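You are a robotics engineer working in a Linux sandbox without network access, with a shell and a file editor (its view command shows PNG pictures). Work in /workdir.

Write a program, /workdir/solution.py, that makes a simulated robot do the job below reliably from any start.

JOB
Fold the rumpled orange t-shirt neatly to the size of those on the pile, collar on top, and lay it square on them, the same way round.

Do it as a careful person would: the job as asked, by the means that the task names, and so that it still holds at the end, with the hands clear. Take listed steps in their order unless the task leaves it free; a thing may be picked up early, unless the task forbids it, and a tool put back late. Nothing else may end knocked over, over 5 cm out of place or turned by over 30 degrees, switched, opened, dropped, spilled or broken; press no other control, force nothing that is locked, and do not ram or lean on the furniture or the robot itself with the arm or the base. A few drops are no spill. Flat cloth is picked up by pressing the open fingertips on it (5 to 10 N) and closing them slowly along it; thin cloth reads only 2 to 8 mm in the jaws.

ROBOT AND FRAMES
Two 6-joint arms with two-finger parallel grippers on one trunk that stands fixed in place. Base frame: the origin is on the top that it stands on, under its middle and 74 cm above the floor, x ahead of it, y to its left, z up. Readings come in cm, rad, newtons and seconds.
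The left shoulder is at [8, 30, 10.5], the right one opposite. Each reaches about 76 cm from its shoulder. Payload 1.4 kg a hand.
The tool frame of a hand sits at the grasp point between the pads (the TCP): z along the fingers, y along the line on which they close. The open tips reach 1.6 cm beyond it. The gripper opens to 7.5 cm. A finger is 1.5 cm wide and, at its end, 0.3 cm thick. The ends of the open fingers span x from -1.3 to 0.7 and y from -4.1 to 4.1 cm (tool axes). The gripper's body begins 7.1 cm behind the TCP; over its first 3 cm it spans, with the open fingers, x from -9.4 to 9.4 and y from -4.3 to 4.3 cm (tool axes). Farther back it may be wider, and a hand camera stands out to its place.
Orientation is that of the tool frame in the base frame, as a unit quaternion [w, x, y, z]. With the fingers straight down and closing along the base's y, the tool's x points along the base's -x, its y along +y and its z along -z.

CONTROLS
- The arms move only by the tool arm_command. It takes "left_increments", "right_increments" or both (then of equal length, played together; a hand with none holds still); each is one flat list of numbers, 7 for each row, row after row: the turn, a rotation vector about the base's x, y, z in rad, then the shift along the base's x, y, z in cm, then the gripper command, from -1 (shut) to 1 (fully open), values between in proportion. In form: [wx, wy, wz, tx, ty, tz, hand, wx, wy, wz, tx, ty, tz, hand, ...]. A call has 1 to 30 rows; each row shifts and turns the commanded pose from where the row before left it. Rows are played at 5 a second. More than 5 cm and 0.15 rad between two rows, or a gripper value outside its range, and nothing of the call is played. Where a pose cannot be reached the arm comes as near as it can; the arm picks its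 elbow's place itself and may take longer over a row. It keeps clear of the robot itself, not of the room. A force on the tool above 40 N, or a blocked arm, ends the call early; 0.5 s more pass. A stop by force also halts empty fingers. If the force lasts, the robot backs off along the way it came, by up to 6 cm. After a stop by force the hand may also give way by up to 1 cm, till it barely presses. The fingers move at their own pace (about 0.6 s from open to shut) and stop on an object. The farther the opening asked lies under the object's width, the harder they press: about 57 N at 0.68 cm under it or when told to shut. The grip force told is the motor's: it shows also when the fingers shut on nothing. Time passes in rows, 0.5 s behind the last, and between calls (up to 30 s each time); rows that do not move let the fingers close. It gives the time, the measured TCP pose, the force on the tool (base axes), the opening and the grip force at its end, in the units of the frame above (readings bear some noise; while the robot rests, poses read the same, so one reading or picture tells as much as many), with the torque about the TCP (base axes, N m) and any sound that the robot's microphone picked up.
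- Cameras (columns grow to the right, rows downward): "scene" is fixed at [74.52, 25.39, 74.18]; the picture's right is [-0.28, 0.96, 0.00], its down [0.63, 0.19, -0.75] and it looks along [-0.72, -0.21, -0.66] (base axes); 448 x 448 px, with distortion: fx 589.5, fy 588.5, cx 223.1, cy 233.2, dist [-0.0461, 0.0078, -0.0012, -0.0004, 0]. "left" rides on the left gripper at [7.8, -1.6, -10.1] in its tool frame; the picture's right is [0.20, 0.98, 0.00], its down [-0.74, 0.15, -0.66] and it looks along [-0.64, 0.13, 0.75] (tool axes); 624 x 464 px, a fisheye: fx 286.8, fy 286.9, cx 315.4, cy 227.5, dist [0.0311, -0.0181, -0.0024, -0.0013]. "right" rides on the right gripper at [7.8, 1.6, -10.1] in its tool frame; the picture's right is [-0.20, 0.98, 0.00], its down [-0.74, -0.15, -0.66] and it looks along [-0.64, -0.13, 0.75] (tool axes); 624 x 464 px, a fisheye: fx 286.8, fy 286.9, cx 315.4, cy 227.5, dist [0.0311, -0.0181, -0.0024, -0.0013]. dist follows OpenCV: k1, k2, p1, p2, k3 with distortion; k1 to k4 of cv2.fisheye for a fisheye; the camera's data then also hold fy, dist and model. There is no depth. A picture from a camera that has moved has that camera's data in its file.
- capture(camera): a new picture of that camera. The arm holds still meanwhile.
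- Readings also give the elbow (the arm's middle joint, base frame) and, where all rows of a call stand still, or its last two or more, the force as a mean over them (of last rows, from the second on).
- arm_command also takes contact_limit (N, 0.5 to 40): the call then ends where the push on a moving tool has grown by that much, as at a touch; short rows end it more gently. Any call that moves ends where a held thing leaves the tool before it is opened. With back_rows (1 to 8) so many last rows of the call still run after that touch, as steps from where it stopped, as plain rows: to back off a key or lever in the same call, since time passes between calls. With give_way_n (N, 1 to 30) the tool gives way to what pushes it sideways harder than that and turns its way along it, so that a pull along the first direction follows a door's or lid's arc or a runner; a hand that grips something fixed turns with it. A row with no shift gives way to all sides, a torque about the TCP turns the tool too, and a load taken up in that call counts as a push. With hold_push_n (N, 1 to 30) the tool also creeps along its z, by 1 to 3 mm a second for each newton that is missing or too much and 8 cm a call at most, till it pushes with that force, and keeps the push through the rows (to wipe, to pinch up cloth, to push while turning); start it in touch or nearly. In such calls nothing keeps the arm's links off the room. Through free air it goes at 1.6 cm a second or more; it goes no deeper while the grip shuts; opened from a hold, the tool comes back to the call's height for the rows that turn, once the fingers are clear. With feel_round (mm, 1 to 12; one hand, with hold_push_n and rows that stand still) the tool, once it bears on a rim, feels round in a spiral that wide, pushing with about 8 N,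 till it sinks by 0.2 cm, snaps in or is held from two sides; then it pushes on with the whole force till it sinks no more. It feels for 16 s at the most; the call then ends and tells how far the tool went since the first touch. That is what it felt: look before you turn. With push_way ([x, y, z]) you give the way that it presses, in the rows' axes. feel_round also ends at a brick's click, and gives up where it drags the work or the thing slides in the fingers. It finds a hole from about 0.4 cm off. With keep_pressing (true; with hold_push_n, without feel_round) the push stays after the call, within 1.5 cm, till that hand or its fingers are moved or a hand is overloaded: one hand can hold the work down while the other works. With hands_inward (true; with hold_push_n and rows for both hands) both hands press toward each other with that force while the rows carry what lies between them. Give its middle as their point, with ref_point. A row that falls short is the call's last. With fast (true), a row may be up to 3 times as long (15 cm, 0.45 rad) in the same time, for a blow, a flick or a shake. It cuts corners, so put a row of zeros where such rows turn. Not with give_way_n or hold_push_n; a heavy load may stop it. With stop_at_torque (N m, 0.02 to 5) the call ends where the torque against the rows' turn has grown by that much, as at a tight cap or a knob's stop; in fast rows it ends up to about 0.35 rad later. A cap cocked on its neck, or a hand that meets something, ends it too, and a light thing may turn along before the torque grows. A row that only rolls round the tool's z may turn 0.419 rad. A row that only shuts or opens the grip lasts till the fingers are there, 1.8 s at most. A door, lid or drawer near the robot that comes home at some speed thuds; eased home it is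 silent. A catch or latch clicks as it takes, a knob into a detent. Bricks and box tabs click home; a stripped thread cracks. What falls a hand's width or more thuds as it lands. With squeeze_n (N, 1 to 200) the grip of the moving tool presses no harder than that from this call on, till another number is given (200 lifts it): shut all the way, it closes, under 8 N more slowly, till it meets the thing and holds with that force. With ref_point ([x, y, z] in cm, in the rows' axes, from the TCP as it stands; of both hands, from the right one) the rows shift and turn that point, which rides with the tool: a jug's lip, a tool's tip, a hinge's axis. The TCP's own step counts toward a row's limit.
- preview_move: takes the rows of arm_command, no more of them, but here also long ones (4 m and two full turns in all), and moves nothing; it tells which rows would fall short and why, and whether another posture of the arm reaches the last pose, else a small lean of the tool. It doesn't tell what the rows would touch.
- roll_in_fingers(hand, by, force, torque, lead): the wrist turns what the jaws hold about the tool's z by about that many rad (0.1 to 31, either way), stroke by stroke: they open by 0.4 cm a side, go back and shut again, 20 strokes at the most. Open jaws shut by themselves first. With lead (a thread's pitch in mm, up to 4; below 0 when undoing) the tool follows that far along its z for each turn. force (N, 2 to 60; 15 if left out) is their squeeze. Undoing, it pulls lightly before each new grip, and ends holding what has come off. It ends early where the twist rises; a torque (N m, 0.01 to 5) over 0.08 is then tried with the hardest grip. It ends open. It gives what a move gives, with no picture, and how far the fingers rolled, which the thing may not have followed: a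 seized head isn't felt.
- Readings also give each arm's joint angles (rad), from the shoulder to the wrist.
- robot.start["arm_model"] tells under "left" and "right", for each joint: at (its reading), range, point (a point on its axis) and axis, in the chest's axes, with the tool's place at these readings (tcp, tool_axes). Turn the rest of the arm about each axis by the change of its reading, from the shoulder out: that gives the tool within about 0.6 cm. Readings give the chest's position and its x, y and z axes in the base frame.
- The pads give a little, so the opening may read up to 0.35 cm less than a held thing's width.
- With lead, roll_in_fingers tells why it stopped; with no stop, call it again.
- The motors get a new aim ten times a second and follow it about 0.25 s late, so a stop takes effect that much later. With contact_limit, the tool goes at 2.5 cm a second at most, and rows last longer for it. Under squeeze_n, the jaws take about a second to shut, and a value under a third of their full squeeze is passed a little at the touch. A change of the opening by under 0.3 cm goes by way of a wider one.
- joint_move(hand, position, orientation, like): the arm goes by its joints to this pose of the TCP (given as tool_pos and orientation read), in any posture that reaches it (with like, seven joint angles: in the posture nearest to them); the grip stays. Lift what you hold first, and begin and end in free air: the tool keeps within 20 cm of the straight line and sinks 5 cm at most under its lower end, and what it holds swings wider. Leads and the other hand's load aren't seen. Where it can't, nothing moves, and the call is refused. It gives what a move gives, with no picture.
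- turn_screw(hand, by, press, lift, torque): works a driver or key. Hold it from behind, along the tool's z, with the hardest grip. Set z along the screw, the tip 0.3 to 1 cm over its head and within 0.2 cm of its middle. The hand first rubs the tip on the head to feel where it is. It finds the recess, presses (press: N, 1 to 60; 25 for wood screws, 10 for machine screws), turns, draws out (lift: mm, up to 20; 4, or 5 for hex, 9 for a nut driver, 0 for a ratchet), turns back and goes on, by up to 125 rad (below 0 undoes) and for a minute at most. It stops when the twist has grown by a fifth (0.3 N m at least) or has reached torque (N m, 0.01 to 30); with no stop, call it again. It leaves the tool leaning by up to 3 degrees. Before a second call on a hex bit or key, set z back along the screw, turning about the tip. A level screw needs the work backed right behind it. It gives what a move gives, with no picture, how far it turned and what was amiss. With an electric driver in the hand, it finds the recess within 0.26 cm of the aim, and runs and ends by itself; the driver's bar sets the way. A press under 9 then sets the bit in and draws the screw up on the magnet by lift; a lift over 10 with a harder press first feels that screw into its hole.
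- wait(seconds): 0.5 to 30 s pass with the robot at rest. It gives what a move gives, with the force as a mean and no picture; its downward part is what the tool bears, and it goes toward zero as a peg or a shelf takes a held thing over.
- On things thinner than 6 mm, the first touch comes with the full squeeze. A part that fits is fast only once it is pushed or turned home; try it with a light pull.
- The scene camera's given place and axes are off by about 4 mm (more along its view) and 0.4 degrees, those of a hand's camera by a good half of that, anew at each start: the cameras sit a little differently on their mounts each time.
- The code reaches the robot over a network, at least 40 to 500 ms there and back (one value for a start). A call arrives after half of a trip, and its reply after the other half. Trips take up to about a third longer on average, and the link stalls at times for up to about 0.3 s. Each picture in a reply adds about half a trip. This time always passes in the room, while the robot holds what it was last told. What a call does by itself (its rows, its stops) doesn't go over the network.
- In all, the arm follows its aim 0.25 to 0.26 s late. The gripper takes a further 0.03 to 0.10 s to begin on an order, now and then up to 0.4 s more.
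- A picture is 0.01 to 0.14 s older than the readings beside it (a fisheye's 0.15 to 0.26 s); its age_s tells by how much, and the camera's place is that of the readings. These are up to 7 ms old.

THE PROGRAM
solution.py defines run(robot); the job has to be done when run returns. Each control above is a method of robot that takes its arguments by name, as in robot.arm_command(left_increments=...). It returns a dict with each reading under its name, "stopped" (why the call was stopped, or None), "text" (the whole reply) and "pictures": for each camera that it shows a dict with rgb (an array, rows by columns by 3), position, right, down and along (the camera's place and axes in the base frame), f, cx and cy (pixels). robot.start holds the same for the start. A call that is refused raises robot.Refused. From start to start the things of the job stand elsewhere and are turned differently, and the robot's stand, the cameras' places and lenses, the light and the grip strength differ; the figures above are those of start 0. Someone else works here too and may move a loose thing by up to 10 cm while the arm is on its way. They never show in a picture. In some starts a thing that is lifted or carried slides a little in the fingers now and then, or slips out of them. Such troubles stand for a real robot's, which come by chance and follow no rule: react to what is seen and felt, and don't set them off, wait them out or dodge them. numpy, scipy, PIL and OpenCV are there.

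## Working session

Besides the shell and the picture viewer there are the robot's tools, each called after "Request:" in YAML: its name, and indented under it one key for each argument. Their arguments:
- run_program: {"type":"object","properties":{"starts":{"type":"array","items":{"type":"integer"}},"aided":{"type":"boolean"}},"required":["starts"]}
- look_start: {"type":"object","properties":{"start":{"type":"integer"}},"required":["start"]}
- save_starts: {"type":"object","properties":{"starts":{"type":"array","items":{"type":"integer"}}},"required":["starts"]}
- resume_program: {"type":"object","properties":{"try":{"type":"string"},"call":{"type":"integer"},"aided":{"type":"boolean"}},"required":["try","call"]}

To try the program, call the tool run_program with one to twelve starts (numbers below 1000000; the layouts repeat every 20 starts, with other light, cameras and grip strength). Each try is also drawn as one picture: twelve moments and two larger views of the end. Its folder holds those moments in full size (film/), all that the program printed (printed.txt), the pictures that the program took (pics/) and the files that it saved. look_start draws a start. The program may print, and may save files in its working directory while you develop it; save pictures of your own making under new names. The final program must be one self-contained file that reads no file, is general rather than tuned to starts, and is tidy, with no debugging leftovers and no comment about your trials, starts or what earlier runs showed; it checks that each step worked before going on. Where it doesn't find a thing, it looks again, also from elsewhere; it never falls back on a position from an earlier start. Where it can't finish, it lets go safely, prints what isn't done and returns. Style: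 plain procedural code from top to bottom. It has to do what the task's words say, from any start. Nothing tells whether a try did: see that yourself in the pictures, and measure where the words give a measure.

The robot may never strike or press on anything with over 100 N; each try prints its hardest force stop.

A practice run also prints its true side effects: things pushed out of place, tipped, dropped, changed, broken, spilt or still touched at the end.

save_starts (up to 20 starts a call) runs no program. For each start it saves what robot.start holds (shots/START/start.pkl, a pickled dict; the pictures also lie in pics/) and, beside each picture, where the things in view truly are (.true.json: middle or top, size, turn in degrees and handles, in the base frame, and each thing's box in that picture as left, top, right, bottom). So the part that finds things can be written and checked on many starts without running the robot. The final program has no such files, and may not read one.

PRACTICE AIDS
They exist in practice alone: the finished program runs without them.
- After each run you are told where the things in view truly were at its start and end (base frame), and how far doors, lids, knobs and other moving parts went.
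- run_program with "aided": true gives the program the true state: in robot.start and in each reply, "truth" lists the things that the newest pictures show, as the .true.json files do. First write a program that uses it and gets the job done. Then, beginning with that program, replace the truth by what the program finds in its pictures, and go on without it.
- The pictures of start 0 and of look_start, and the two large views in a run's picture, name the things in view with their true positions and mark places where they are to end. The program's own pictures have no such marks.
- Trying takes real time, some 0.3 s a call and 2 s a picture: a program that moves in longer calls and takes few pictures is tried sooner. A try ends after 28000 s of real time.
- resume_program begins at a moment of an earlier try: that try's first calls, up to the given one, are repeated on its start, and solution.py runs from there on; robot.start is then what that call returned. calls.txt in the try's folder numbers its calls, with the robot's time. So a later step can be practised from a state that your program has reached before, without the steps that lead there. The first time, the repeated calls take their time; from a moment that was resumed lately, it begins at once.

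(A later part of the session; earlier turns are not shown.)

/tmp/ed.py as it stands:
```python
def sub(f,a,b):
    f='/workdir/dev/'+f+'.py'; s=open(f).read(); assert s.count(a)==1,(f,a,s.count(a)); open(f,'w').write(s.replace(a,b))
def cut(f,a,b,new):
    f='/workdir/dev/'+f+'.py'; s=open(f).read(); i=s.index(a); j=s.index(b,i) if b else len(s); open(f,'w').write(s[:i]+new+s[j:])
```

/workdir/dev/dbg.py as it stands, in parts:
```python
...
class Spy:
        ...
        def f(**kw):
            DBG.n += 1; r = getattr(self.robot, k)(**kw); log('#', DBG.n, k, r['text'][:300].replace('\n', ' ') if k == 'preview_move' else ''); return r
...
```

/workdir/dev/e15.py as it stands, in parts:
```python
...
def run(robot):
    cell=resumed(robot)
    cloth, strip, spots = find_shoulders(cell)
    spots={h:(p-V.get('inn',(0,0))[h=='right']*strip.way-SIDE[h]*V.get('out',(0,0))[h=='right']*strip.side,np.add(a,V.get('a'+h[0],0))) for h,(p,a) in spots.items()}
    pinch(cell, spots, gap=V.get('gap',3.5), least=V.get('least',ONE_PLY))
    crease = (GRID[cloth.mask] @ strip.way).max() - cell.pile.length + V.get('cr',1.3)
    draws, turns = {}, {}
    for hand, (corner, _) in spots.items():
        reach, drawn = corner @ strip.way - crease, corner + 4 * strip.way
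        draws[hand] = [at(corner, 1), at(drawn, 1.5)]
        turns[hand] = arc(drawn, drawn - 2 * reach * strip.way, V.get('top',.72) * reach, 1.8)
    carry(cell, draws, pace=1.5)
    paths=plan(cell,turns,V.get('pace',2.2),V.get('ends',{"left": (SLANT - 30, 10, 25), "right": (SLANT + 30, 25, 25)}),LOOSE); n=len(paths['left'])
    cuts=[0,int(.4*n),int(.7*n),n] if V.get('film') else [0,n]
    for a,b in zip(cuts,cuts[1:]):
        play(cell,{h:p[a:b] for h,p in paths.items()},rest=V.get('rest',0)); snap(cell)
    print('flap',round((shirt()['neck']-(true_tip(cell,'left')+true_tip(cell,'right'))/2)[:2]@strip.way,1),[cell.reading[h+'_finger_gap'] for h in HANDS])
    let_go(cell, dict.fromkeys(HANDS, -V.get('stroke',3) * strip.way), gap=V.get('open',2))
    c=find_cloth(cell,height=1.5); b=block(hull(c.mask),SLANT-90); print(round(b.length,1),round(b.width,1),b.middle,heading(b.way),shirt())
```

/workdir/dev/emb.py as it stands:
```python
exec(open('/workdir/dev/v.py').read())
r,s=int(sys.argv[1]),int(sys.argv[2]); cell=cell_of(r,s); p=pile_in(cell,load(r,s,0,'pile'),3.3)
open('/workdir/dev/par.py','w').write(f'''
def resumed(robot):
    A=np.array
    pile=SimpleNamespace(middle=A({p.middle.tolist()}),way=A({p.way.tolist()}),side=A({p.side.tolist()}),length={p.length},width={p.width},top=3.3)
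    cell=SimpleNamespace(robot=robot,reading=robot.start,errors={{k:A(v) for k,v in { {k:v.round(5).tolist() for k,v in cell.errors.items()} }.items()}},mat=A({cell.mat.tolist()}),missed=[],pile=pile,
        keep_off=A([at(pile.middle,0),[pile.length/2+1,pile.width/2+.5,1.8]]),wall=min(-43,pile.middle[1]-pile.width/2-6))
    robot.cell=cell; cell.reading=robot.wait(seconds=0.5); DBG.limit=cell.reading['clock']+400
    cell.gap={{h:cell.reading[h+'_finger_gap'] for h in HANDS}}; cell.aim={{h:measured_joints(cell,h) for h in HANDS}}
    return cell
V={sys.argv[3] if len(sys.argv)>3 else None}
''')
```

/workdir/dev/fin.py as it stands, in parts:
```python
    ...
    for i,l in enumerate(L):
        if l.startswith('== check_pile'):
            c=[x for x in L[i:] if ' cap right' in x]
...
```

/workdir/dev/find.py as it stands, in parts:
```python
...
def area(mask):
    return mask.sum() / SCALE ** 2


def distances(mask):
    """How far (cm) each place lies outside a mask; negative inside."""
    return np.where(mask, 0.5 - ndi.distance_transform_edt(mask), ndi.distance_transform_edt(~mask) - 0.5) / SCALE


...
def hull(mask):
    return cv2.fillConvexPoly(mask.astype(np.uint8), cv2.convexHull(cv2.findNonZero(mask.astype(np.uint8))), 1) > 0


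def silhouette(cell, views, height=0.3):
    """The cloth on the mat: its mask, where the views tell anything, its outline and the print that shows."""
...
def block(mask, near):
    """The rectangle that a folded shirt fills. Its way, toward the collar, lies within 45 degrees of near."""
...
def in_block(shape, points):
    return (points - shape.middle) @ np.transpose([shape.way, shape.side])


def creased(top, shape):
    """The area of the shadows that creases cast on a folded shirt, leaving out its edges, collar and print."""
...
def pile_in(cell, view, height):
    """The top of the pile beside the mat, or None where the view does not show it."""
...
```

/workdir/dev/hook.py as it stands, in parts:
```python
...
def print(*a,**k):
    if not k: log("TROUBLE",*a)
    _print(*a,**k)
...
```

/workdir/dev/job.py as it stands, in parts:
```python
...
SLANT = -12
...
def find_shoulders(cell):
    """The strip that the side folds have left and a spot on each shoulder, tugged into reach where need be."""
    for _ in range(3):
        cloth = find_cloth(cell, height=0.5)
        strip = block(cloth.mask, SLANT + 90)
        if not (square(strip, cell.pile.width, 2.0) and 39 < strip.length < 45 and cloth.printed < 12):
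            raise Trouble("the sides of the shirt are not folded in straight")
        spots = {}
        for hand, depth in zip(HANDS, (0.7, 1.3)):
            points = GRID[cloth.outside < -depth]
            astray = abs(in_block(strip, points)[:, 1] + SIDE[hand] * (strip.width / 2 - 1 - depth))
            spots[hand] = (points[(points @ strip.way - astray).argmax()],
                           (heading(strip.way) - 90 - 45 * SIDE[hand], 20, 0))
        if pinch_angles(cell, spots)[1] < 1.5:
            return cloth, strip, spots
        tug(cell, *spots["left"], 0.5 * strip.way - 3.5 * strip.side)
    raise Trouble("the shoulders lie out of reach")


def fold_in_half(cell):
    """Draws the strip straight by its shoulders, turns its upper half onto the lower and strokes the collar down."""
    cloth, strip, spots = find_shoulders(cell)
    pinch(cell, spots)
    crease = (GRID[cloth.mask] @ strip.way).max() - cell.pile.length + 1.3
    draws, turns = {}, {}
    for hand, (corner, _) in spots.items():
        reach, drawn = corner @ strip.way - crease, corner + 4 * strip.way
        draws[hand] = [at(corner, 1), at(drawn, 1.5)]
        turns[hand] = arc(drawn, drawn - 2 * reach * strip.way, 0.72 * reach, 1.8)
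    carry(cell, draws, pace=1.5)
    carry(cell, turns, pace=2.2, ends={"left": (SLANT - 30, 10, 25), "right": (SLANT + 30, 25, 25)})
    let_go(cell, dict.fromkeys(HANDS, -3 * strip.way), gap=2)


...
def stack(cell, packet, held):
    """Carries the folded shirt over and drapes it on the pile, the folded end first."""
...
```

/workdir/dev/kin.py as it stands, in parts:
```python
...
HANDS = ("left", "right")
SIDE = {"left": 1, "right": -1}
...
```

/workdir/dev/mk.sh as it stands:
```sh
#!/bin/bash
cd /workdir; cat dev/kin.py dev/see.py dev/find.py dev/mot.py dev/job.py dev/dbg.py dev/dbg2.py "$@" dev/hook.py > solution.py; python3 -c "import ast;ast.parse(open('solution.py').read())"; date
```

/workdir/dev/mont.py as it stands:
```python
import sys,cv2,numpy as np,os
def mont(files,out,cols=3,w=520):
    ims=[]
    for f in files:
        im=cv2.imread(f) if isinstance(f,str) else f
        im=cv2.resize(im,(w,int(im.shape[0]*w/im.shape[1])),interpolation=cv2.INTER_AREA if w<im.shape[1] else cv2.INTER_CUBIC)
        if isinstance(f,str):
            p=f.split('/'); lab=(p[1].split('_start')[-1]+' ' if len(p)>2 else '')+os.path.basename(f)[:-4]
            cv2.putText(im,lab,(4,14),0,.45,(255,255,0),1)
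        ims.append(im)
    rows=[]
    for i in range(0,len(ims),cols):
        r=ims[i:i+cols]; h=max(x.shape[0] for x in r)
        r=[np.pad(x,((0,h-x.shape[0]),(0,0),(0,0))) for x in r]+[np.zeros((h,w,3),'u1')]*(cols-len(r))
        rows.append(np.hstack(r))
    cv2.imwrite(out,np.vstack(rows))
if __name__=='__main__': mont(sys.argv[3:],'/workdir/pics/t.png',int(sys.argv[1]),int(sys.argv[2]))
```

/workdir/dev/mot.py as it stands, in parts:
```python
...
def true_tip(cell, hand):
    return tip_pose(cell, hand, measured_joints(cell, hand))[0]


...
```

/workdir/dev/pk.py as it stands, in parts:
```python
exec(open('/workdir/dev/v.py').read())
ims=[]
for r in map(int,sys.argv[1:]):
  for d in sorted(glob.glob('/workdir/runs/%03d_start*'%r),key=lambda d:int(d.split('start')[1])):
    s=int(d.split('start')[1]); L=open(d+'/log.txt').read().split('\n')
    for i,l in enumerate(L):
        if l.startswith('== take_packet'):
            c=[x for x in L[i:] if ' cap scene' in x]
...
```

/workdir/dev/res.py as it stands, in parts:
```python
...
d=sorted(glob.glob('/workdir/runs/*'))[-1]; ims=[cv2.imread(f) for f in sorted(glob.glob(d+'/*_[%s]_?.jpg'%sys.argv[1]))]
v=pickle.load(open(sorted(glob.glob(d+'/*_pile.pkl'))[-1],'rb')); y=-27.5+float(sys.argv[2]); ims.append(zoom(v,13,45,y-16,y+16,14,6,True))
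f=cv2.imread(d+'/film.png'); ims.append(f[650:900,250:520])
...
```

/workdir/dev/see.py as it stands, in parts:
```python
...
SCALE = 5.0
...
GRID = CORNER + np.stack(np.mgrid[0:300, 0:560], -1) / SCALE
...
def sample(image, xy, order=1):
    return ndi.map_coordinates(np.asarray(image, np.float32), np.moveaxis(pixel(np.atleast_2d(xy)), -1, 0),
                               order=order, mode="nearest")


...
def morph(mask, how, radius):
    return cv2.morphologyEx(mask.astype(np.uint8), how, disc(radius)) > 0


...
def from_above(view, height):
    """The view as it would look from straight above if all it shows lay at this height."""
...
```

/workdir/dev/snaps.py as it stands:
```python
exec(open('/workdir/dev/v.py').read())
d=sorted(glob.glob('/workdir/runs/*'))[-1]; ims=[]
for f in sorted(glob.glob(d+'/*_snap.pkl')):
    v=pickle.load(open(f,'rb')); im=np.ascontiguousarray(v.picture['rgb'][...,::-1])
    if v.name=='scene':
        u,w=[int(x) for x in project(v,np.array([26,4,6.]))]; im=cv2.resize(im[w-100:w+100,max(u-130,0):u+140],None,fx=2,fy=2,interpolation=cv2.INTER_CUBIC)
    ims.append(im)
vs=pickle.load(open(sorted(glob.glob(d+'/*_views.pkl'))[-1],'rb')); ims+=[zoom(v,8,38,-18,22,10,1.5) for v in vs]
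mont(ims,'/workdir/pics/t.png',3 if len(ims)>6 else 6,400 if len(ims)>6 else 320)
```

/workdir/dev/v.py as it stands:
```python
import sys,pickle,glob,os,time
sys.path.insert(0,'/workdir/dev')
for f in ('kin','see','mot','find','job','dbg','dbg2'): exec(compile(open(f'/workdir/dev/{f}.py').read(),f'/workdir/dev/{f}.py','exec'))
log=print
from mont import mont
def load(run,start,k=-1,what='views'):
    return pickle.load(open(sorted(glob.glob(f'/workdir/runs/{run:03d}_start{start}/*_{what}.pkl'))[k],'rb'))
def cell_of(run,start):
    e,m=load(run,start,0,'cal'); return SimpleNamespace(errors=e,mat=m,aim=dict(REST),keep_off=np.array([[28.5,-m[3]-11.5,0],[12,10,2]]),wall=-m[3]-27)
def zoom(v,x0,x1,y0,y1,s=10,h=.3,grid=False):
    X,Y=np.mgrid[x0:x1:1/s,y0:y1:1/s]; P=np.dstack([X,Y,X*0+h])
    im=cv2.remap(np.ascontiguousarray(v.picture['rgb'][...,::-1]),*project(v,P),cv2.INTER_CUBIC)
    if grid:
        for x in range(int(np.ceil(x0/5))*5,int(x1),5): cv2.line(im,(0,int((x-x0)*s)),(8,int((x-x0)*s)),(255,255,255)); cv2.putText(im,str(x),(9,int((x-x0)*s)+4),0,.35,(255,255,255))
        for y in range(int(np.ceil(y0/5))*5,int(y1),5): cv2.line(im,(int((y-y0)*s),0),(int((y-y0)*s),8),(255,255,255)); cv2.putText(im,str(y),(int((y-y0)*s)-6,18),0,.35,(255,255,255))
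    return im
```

Request:
resume_program:
  try: "031_start35"
  call: 138
  aided: true

```text
start 35: the program ran to its end; ended at 375 s after 18 calls; force stops 0; side effects: none; picture: runs/036_start35/film.png
truly, at the start (base frame, cm): orange t-shirt middle [21.3, 11.5, 2.4], its own corners (two of the hem, then the upper outer ends) [[20.3, 14.4, 0.1], [19.3, 12.0, 0.1], [24.2, 6.9, 0.1], [13.1, 12.1, 0.7]], the middle of its top edge [27.4, 12.2, 1.0], 23% lying open; folded orange t-shirt middle [28.5, -32.5, 3.1], turned 91.0 degrees; folded orange t-shirt middle [27.5, -32.9, 1.0], turned 89.0 degrees; cool pack middle [36.2, 45.5, 0.8], turned -179.0 degrees; test strip box middle [24.2, 45.7, 0.9], turned 178.0 degrees; blue mailer left inner wall middle [27.6, 56.5, 0.2], turned to 0.0 degrees (shut 90.0, open 0.0); pond sample flask middle [12.5, 45.5, 1.0], turned -178.0 degrees; blue mailer left wall top middle [27.6, 60.1, 0.2], turned to 0.0 degrees (shut 90.0, open 0.0); blue mailer left front ear middle [37.0, 64.8, 0.2], turned to -0.0 degrees (shut 90.0, open 0.0); blue mailer left outer wall middle [27.6, 63.8, 0.2], turned to 0.0 degrees (shut 90.0, open 0.0)
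truly, at the end (base frame, cm): orange t-shirt middle [23.4, -1.5, 1.3], its own corners (two of the hem, then the upper outer ends) [[27.4, -11.5, 0.9], [19.0, -10.1, 1.1], [26.3, -6.4, 1.8], [20.0, -0.8, 1.2]], the middle of its top edge [22.7, -12.5, 0.8], 27% lying open; folded orange t-shirt middle [28.5, -32.5, 3.1], turned 91.0 degrees
truly, parts that move: blue mailer left inner wall turns from 90 (shut) to 0 (open) degrees: 0 at the start, 0 to 0 on the way, 0 at the end; blue mailer left wall top turns from 90 (shut) to 0 (open) degrees: 0 at the start, 0 to 0 on the way, 0 at the end; blue mailer left front ear turns from 90 (shut) to 0 (open) degrees: -0 at the start, -0 to -0 on the way, -0 at the end; blue mailer left outer wall turns from 90 (shut) to 0 (open) degrees: 0 at the start, 0 to 0 on the way, 0 at the end; blue mailer left back ear turns from 90 (shut) to 0 (open) degrees: 0 at the start, 0 to 0 on the way, 0 at the end; blue mailer left lid wing turns from 90 (shut) to 0 (open) degrees: 0 at the start, 0 to 0 on the way, 0 at the end
flap 1.8 [0.2, 0.36]
21.6 19.8 [23.06 -2.45] -99.25 {'name': 'orange t-shirt', 'centre': [23.4, -1.5, 1.3], 'corners': [[34.0, 6.3, 2.6], [15.5, 9.0, 1.2], [13.0, -10.9, 2.3], [31.0, -12.4, 0.2]], 'top_z': 4.5, 'own_corners': [[27.4, -11.5, 0.9], [19.0, -10.1, 1.1], [26.3, -6.4, 1.8], [20.0, -0.8, 1.2]], 'lies_open': 0.27, 'neck': [22.7, -12.5, 0.8]}
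```

```bash
cd /workdir; python3 dev/snaps.py; python3 -c "
import cv2,numpy as np
cv2.imwrite('pics/t.png',np.vstack([cv2.imread('pics/a1.png'),cv2.imread('pics/t.png')]))"
```

```text
(no output)
```

View /workdir/pics/t.png

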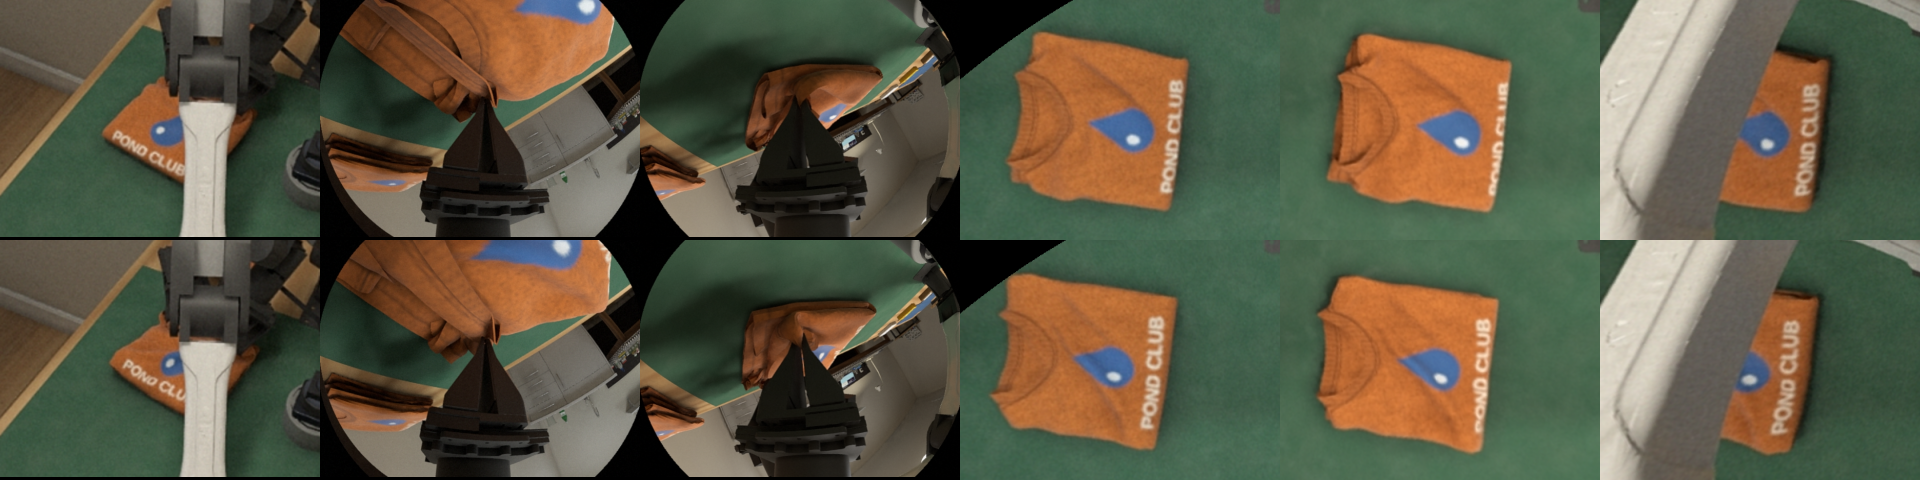

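```bash
cd /workdir; python3 dev/emb.py 31 44 "dict(out=(.5,0),inn=(.6,0),cr=.7,top=.56)"; dev/mk.sh dev/par.py dev/e15.py
```

```text
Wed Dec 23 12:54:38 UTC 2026
```

Request:
resume_program:
  try: "031_start44"
  call: 101
  aided: true

```text
start 44: the program ran to its end; ended at 327 s after 18 calls; force stops 0; side effects: none; picture: runs/037_start44/film.png
truly, at the start (base frame, cm): orange t-shirt middle [22.2, 9.4, 2.4], its own corners (two of the hem, then the upper outer ends) [[21.9, 12.4, 0.1], [20.4, 10.4, 0.1], [23.8, 4.2, 0.1], [14.4, 12.1, 0.7]], the middle of its top edge [28.2, 8.5, 1.0], 23% lying open; folded orange t-shirt middle [28.5, -27.5, 3.1], turned 91.0 degrees; folded orange t-shirt middle [27.5, -27.9, 1.0], turned 89.0 degrees; cool pack middle [36.2, 50.5, 0.8], turned -179.0 degrees; test strip box middle [24.2, 50.7, 0.9], turned 178.0 degrees; blue mailer left inner wall middle [27.6, 61.5, 0.2], turned to 0.0 degrees (shut 90.0, open 0.0); blue mailer left wall top middle [27.6, 65.1, 0.2], turned to 0.0 degrees (shut 90.0, open 0.0); blue mailer left front ear middle [37.0, 69.8, 0.2], turned to -0.0 degrees (shut 90.0, open 0.0); blue mailer left outer wall middle [27.6, 68.8, 0.2], turned to 0.0 degrees (shut 90.0, open 0.0)
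truly, at the end (base frame, cm): orange t-shirt middle [25.4, -0.5, 1.3], its own corners (two of the hem, then the upper outer ends) [[26.4, -10.4, 1.5], [20.0, -9.2, 1.2], [29.1, -5.5, 1.4], [20.1, -0.1, 0.9]], the middle of its top edge [23.1, -10.7, 0.9], 26% lying open; folded orange t-shirt middle [28.5, -27.5, 3.1], turned 91.0 degrees; folded orange t-shirt middle [27.5, -27.9, 1.0], turned 89.0 degrees
truly, parts that move: blue mailer left inner wall turns from 90 (shut) to 0 (open) degrees: 0 at the start, 0 to 0 on the way, 0 at the end; blue mailer left wall top turns from 90 (shut) to 0 (open) degrees: 0 at the start, 0 to 0 on the way, 0 at the end; blue mailer left front ear turns from 90 (shut) to 0 (open) degrees: -0 at the start, -0 to -0 on the way, -0 at the end; blue mailer left outer wall turns from 90 (shut) to 0 (open) degrees: 0 at the start, 0 to 0 on the way, 0 at the end; blue mailer left back ear turns from 90 (shut) to 0 (open) degrees: 0 at the start, 0 to 0 on the way, 0 at the end; blue mailer left lid wing turns from 90 (shut) to 0 (open) degrees: 0 at the start, 0 to 0 on the way, 0 at the end
flap 1.4 [0.28, 0.18]
21.2 18.8 [25.06 -1.24] -103.75 {'name': 'orange t-shirt', 'centre': [25.4, -0.5, 1.3], 'corners': [[36.4, 6.4, 2.0], [18.8, 10.8, 0.5], [14.3, -8.2, 0.4], [32.5, -12.3, 0.3]], 'top_z': 3.6, 'own_corners': [[26.4, -10.4, 1.5], [20.0, -9.2, 1.2], [29.1, -5.5, 1.4], [20.1, -0.1, 0.9]], 'lies_open': 0.26, 'neck': [23.1, -10.7, 0.9]}
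```

```bash
cd /workdir; python3 dev/snaps.py; cp pics/t.png pics/a1.png; python3 dev/emb.py 31 44 "dict(out=(.5,0),inn=(.6,0),cr=.7,top=.72)"; dev/mk.sh dev/par.py dev/e15.py
```

```text
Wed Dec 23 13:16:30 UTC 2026
```

Request:
resume_program:
  try: "031_start44"
  call: 101
  aided: true

```text
start 44: the program ran to its end; ended at 323 s after 18 calls; force stops 0; side effects: none; picture: runs/038_start44/film.png
truly, at the start (base frame, cm): orange t-shirt middle [22.2, 9.4, 2.4], its own corners (two of the hem, then the upper outer ends) [[21.9, 12.4, 0.1], [20.4, 10.4, 0.1], [23.8, 4.2, 0.1], [14.4, 12.1, 0.7]], the middle of its top edge [28.2, 8.5, 1.0], 23% lying open; folded orange t-shirt middle [28.5, -27.5, 3.1], turned 91.0 degrees; folded orange t-shirt middle [27.5, -27.9, 1.0], turned 89.0 degrees; cool pack middle [36.2, 50.5, 0.8], turned -179.0 degrees; test strip box middle [24.2, 50.7, 0.9], turned 178.0 degrees; blue mailer left inner wall middle [27.6, 61.5, 0.2], turned to 0.0 degrees (shut 90.0, open 0.0); blue mailer left wall top middle [27.6, 65.1, 0.2], turned to 0.0 degrees (shut 90.0, open 0.0); blue mailer left front ear middle [37.0, 69.8, 0.2], turned to -0.0 degrees (shut 90.0, open 0.0); blue mailer left outer wall middle [27.6, 68.8, 0.2], turned to 0.0 degrees (shut 90.0, open 0.0)
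truly, at the end (base frame, cm): orange t-shirt middle [24.4, -1.6, 1.4], its own corners (two of the hem, then the upper outer ends) [[25.6, -10.3, 1.2], [19.2, -9.1, 0.9], [28.3, -6.8, 1.5], [25.8, -0.2, 0.5]], the middle of its top edge [21.9, -12.9, 0.2], 27% lying open; folded orange t-shirt middle [28.5, -27.5, 3.1], turned 91.0 degrees; folded orange t-shirt middle [27.5, -27.9, 1.0], turned 89.0 degrees
truly, parts that move: blue mailer left inner wall turns from 90 (shut) to 0 (open) degrees: 0 at the start, 0 to 0 on the way, 0 at the end; blue mailer left wall top turns from 90 (shut) to 0 (open) degrees: 0 at the start, 0 to 0 on the way, 0 at the end; blue mailer left front ear turns from 90 (shut) to 0 (open) degrees: -0 at the start, -0 to -0 on the way, -0 at the end; blue mailer left outer wall turns from 90 (shut) to 0 (open) degrees: 0 at the start, 0 to 0 on the way, 0 at the end; blue mailer left back ear turns from 90 (shut) to 0 (open) degrees: 0 at the start, 0 to 0 on the way, 0 at the end; blue mailer left lid wing turns from 90 (shut) to 0 (open) degrees: 0 at the start, 0 to 0 on the way, 0 at the end
flap 1.9 [0.22, 0.24]
22.8 18.7 [23.83 -2.82] -103.25 {'name': 'orange t-shirt', 'centre': [24.4, -1.6, 1.4], 'corners': [[35.2, 5.5, 2.2], [17.5, 9.8, 0.5], [14.1, -10.3, 1.0], [29.0, -14.1, 2.2]], 'top_z': 3.6, 'own_corners': [[25.6, -10.3, 1.2], [19.2, -9.1, 0.9], [28.3, -6.8, 1.5], [25.8, -0.2, 0.5]], 'lies_open': 0.27, 'neck': [21.9, -12.9, 0.2]}
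```

```bash
cd /workdir; python3 dev/snaps.py; python3 -c "
import cv2,numpy as np
cv2.imwrite('pics/t.png',np.vstack([cv2.imread('pics/a1.png'),cv2.imread('pics/t.png')]))"
```

```text
(no output)
```

View /workdir/pics/t.png

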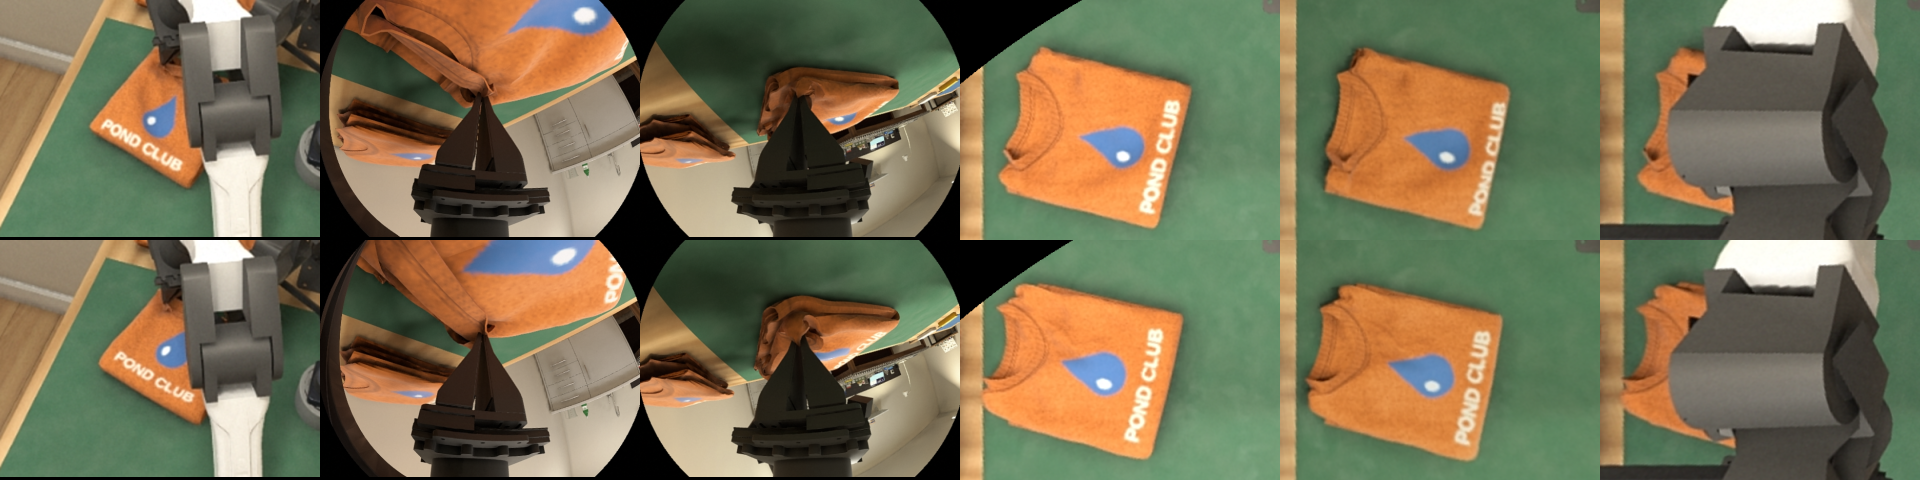

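```bash
cd /workdir; cat > /tmp/e.py <<'E'
exec(open('/tmp/ed.py').read())
sub('job','for hand, depth in zip(HANDS, (0.7, 1.3)):','for hand, depth, inset in zip(HANDS, (0.9, 1.3), (1.2, 2.3)):')
sub('job','astray = abs(in_block(strip, points)[:, 1] + SIDE[hand] * (strip.width / 2 - 1 - depth))','astray = 2 * abs(in_block(strip, points)[:, 1] + SIDE[hand] * (strip.width / 2 - inset))')
sub('job','cell.pile.length + 1.3','cell.pile.length + 0.8')
sub('job','''    for hand, (corner, _) in spots.items():
        reach,''','''    for hand, (place, _) in spots.items():
        corner = (place + true_tip(cell, hand)[:2]) / 2
        reach,''')
sub('job','0.72 * reach','0.57 * reach')
E
python3 /tmp/e.py; cat dev/pk.py; cat > dev/cr.py <<'E'
exec(open('/workdir/dev/v.py').read())
ims=[]
for r in (24,26,31):
  for d in sorted(glob.glob('/workdir/runs/%03d_start*'%r),key=lambda d:int(d.split('start')[1])):
    s=int(d.split('start')[1]); cell=cell_of(r,s)
    for l in open(d+'/log.txt'):
        if not l.startswith('== take_packet'): continue
        n=int(l.split()[-1]); f=[f for f in sorted(glob.glob(d+'/*_views.pkl')) if int(f[-13:-10])>n]
        if not f: continue
        vs=pickle.load(open(f[0],'rb')); c=silhouette(cell,vs,1.5); p=block(hull(c.mask),SLANT-90); p.mask=hull(c.mask); out=[]
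        for v in vs[:2]:
            top=from_above(v,2.5)
            plain = morph(top.orange, cv2.MORPH_ERODE, 0.4) & (distances(p.mask) < -1.6)
            u=in_block(p,GRID); plain &= u[...,0] < p.length/2-6.5
            plain &= ~morph(top.glow < np.median(top.glow[p.mask]) - 0.35, cv2.MORPH_DILATE, 0.4)
            light = np.log(top.rgb[..., 0] + 5.0) * plain
            near, around = (ndi.gaussian_filter(light, b) / (ndi.gaussian_filter(1.0 * plain, b) + 1e-9) for b in (0.3 * SCALE, 1.2 * SCALE))
            out+=[creased(top,p)]+[area(plain&(around-near>t)) for t in (.05,.07,.09)]
        print(r,s,n,np.round(out,1),round(p.length/2-np.percentile(in_block(p,c.badge)[:,0],3),1) if len(c.badge) else '')
        m=p.middle; im=zoom(vs[1],m[0]-14,m[0]+14,m[1]-15,m[1]+15,7,2); cv2.putText(im,f'{r} {s} {n}',(4,14),0,.5,(255,255,0)); ims.append(im)
mont(ims,'/workdir/pics/t.png',8,210)
E
python3 dev/cr.py | sed 's/  */ /g'
```

```text
exec(open('/workdir/dev/v.py').read())
ims=[]
for r in map(int,sys.argv[1:]):
  for d in sorted(glob.glob('/workdir/runs/%03d_start*'%r),key=lambda d:int(d.split('start')[1])):
    s=int(d.split('start')[1]); L=open(d+'/log.txt').read().split('\n')
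    for i,l in enumerate(L):
        if l.startswith('== take_packet'):
            c=[x for x in L[i:] if ' cap scene' in x]
            if not c: continue
            n=int(c[0].split()[1]); views=pickle.load(open(d+'/%03d_views.pkl'%n,'rb')); b=[x for x in L[i:] if x.startswith('block')][0]
            im=zoom(views[1],10,42,-17,15,9,1.5); cv2.putText(im,f'{r} {s} #{n} '+' '.join(b.split('[')[-1].split()[:2]),(4,14),0,.45,(255,255,0)); ims.append(im)
mont(ims,'/workdir/pics/t.png',5,288)
24 20 119 [ 4.2 10.8 8.7 7. 2.4 9.8 7.2 5.1] 14.3
24 24 227 [0. 1.8 0.2 0. 0. 2.2 0.5 0.1] 17.0
24 25 116 [0. 2.3 1. 0.2 0. 1.2 0.4 0.1] 16.9
24 26 116 [0. 2. 0.9 0.2 0. 2.2 0.4 0.2] 17.1
24 27 152 [0. 1.5 0.5 0. 0.2 1.5 0.8 0.3] 16.7
24 30 117 [2.2 8.6 6.8 5.4 1.4 6.4 5. 3.6] 13.6
24 32 117 [0. 0.1 0. 0. 0. 0. 0. 0. ] 16.3
24 34 132 [0. 2.7 0.8 0. 0. 2.4 0.5 0. ] 16.6
24 36 115 [0. 0.6 0.2 0. 0. 3.5 1.3 0.5] 14.4
26 5 116 [0. 1.7 0.6 0.1 0. 2. 1.3 1. ] 16.3
26 8 191 [0. 1.1 0.3 0. 0. 0.8 0. 0. ] 15.8
26 9 117 [ 0.2 8.1 3.6 1.2 1.5 10.2 7.8 5.8] 16.6
26 18 273 [0. 6.9 2.3 0. 1.9 8.4 4.9 2.2] 16.6
26 20 118 [0. 0.6 0.2 0. 0. 0.2 0. 0. ] 16.9
26 23 131 [0.4 3.1 1.4 0.3 0.1 4.2 1.8 0.3] 17.2
26 24 117 [0. 6.6 1.9 0.4 0.4 9.6 4.3 2. ] 16.3
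26 27 154 [0. 3.7 1.5 0.4 0. 7.8 5.5 3.6] 16.8
26 30 117 [0.7 3.2 1.1 0.6 3. 9.6 6.4 3.6] 13.6
26 30 247 [0. 1.1 0.7 0.2 0. 0.1 0. 0. ] 16.4
26 33 132 [0. 4. 1.6 0.4 0.2 4.7 2.6 1.4] 17.7
31 21 134 [0. 0.1 0. 0. 0. 0. 0. 0. ] 16.9
31 22 151 [0. 4.3 1.2 0.2 0. 3.3 1.7 0.6] 18.1
31 28 165 [0. 0.5 0.2 0.1 0. 2. 0.2 0.1] 15.5
31 29 117 [0. 1.6 0.5 0. 0. 2. 1. 0.1] 17.6
31 35 152 [ 4.2 17.8 9.3 4.5 8. 21.8 14.8 9.9] 18.4
31 37 201 [0. 2.2 0.5 0.1 0. 2. 0.5 0. ] 17.4
31 38 144 [0. 4.4 0.7 0. 0. 2.8 0.6 0. ] 17.2
31 39 232 [0. 3.6 1.2 0.1 0.3 3.9 2.2 0.8] 17.3
31 40 116 [0. 0. 0. 0. 0. 0. 0. 0.] 16.5
31 44 115 [ 0.7 6.7 2.2 0.6 1.4 11.6 6.2 4. ] 16.3
31 46 143 [0. 3.5 1.2 0.1 0. 3.3 1.8 0.8] 17.6
31 47 119 [0. 1.9 0.5 0. 0. 2. 1.2 0.6] 17.4
```

View /workdir/pics/t.png

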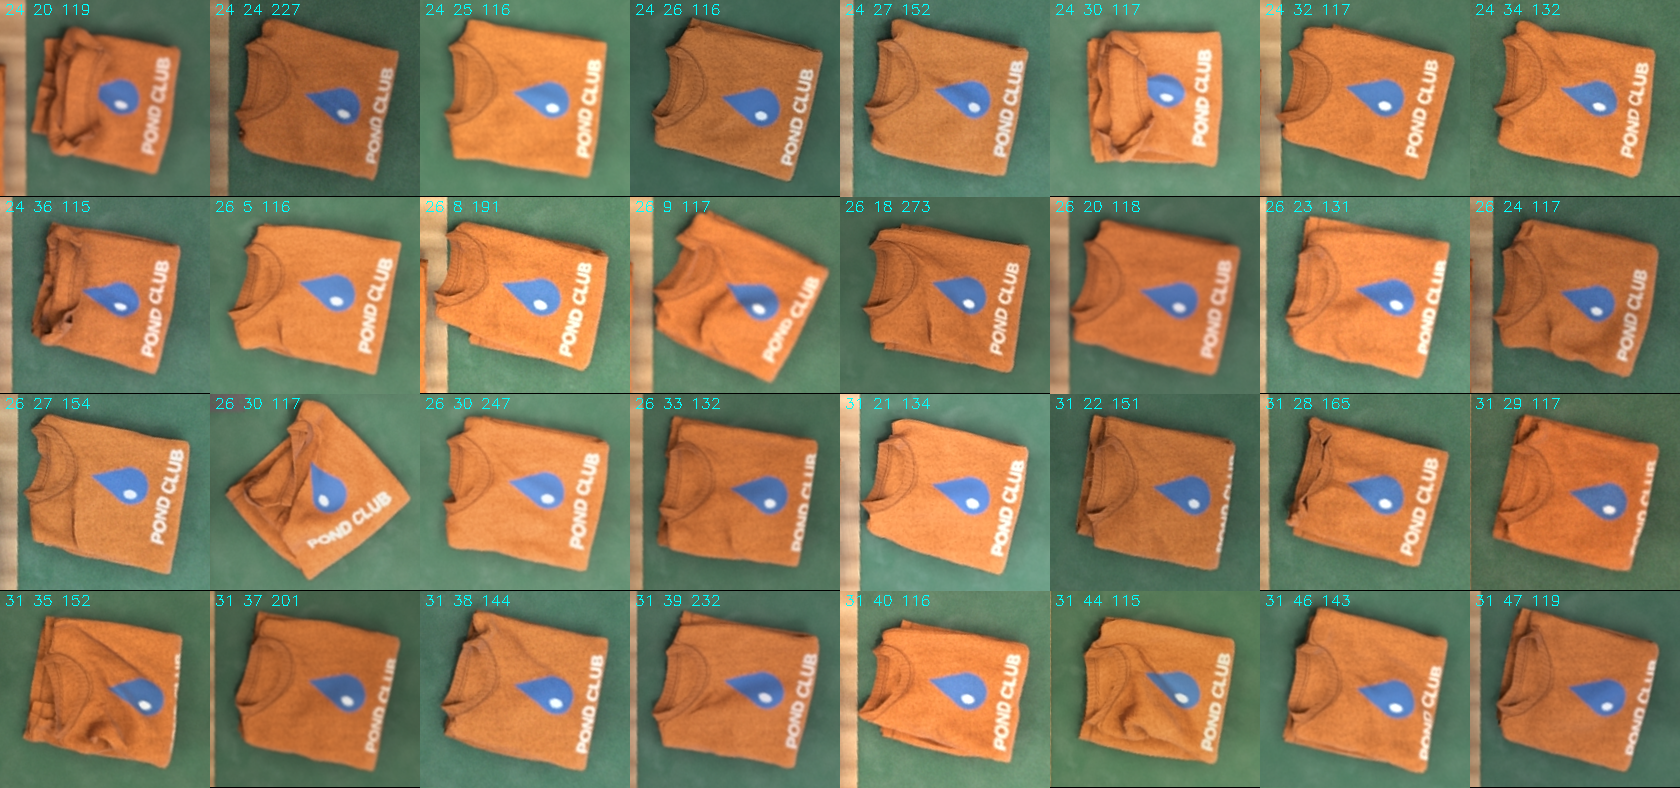

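```bash
cd /workdir; cat > dev/coll.py <<'E'
exec(open('/workdir/dev/v.py').read())
def relief(top,shape,a,b,w):
    u=np.stack(np.mgrid[a:b:.2,-w:w:.2],-1); pts=shape.middle+(u+[shape.length/2,0])@np.array([shape.way,shape.side])
    l=np.log(top.rgb[...,0]+5.); return sample(np.clip(ndi.gaussian_filter(l,B*SCALE)-ndi.gaussian_filter(l,.8*SCALE),-.04,.04),pts)
ims=[]; B=.3
for r in (24,26,31):
  for d in sorted(glob.glob('/workdir/runs/%03d_start*'%r),key=lambda d:int(d.split('start')[1])):
    s=int(d.split('start')[1]); cell=cell_of(r,s); fs=sorted(glob.glob(d+'/*_pile.pkl'))
    for l in open(d+'/log.txt'):
        if not l.startswith('== check_pile'): continue
        n=int(l.split()[-1]); k=[i for i,f in enumerate(fs) if int(f[-12:-9])>n]
        if not k: continue
        vo,vn=[pickle.load(open(fs[k[0]+i],'rb')) for i in(-1,0)]; po=pile_in(cell,vo,3.3)
        t=relief(from_above(vo,3.3),po,-7.4,-2.2,5); i=relief(from_above(vn,5.5),po,-10.4,.8,8)
        m=cv2.matchTemplate(i,t,cv2.TM_CCOEFF_NORMED); o=(np.array(np.unravel_index(m.argmax(),m.shape))-15)*.2
        c=po.middle; im=zoom(vn,c[0]-14,c[0],c[1]-12,c[1]+12,9,5.5); cv2.putText(im,f'{r} {s} {m.max():.2f} {o[0]:.1f} {o[1]:.1f}',(4,14),0,.45,(255,255,0)); 
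        g=lambda x:cv2.cvtColor(cv2.resize((x[::-1,::-1]*3000+128).astype(np.uint8),(108,70)),cv2.COLOR_GRAY2BGR)
        ims.append(np.vstack([im,np.hstack([g(t),g(i)])]))
mont(ims,'/workdir/pics/t.png',8,216)
E
python3 dev/coll.py
```

```text
Traceback (most recent call last):
  File "/workdir/dev/coll.py", line 18, in <module>
    ims.append(np.vstack([im,np.hstack([g(t),g(i)])]))
               ~~~~~~~~~^^^^^^^^^^^^^^^^^^^^^^^^^^^^^
ValueError: all the input array dimensions except for the concatenation axis must match exactly, but along dimension 1, the array at index 0 has size 217 and the array at index 1 has size 216
```

View /workdir/pics/t.png

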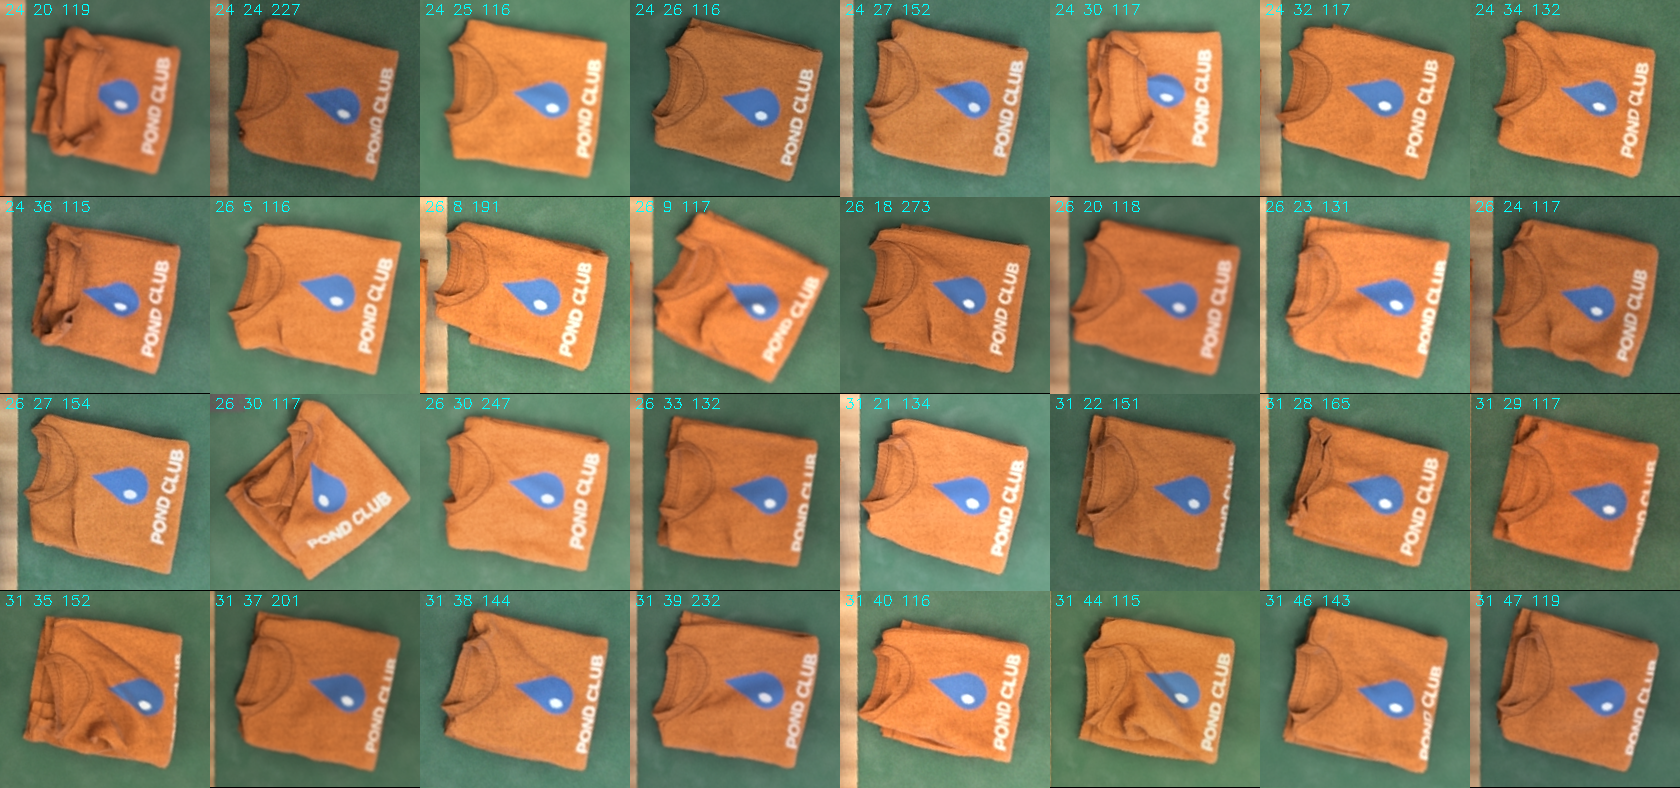

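```bash
cd /workdir; sed -i 's/np.vstack(\[im,/np.vstack([im[:126,:216],/' dev/coll.py; rm pics/t.png; python3 dev/coll.py
```

```text
(no output)
```

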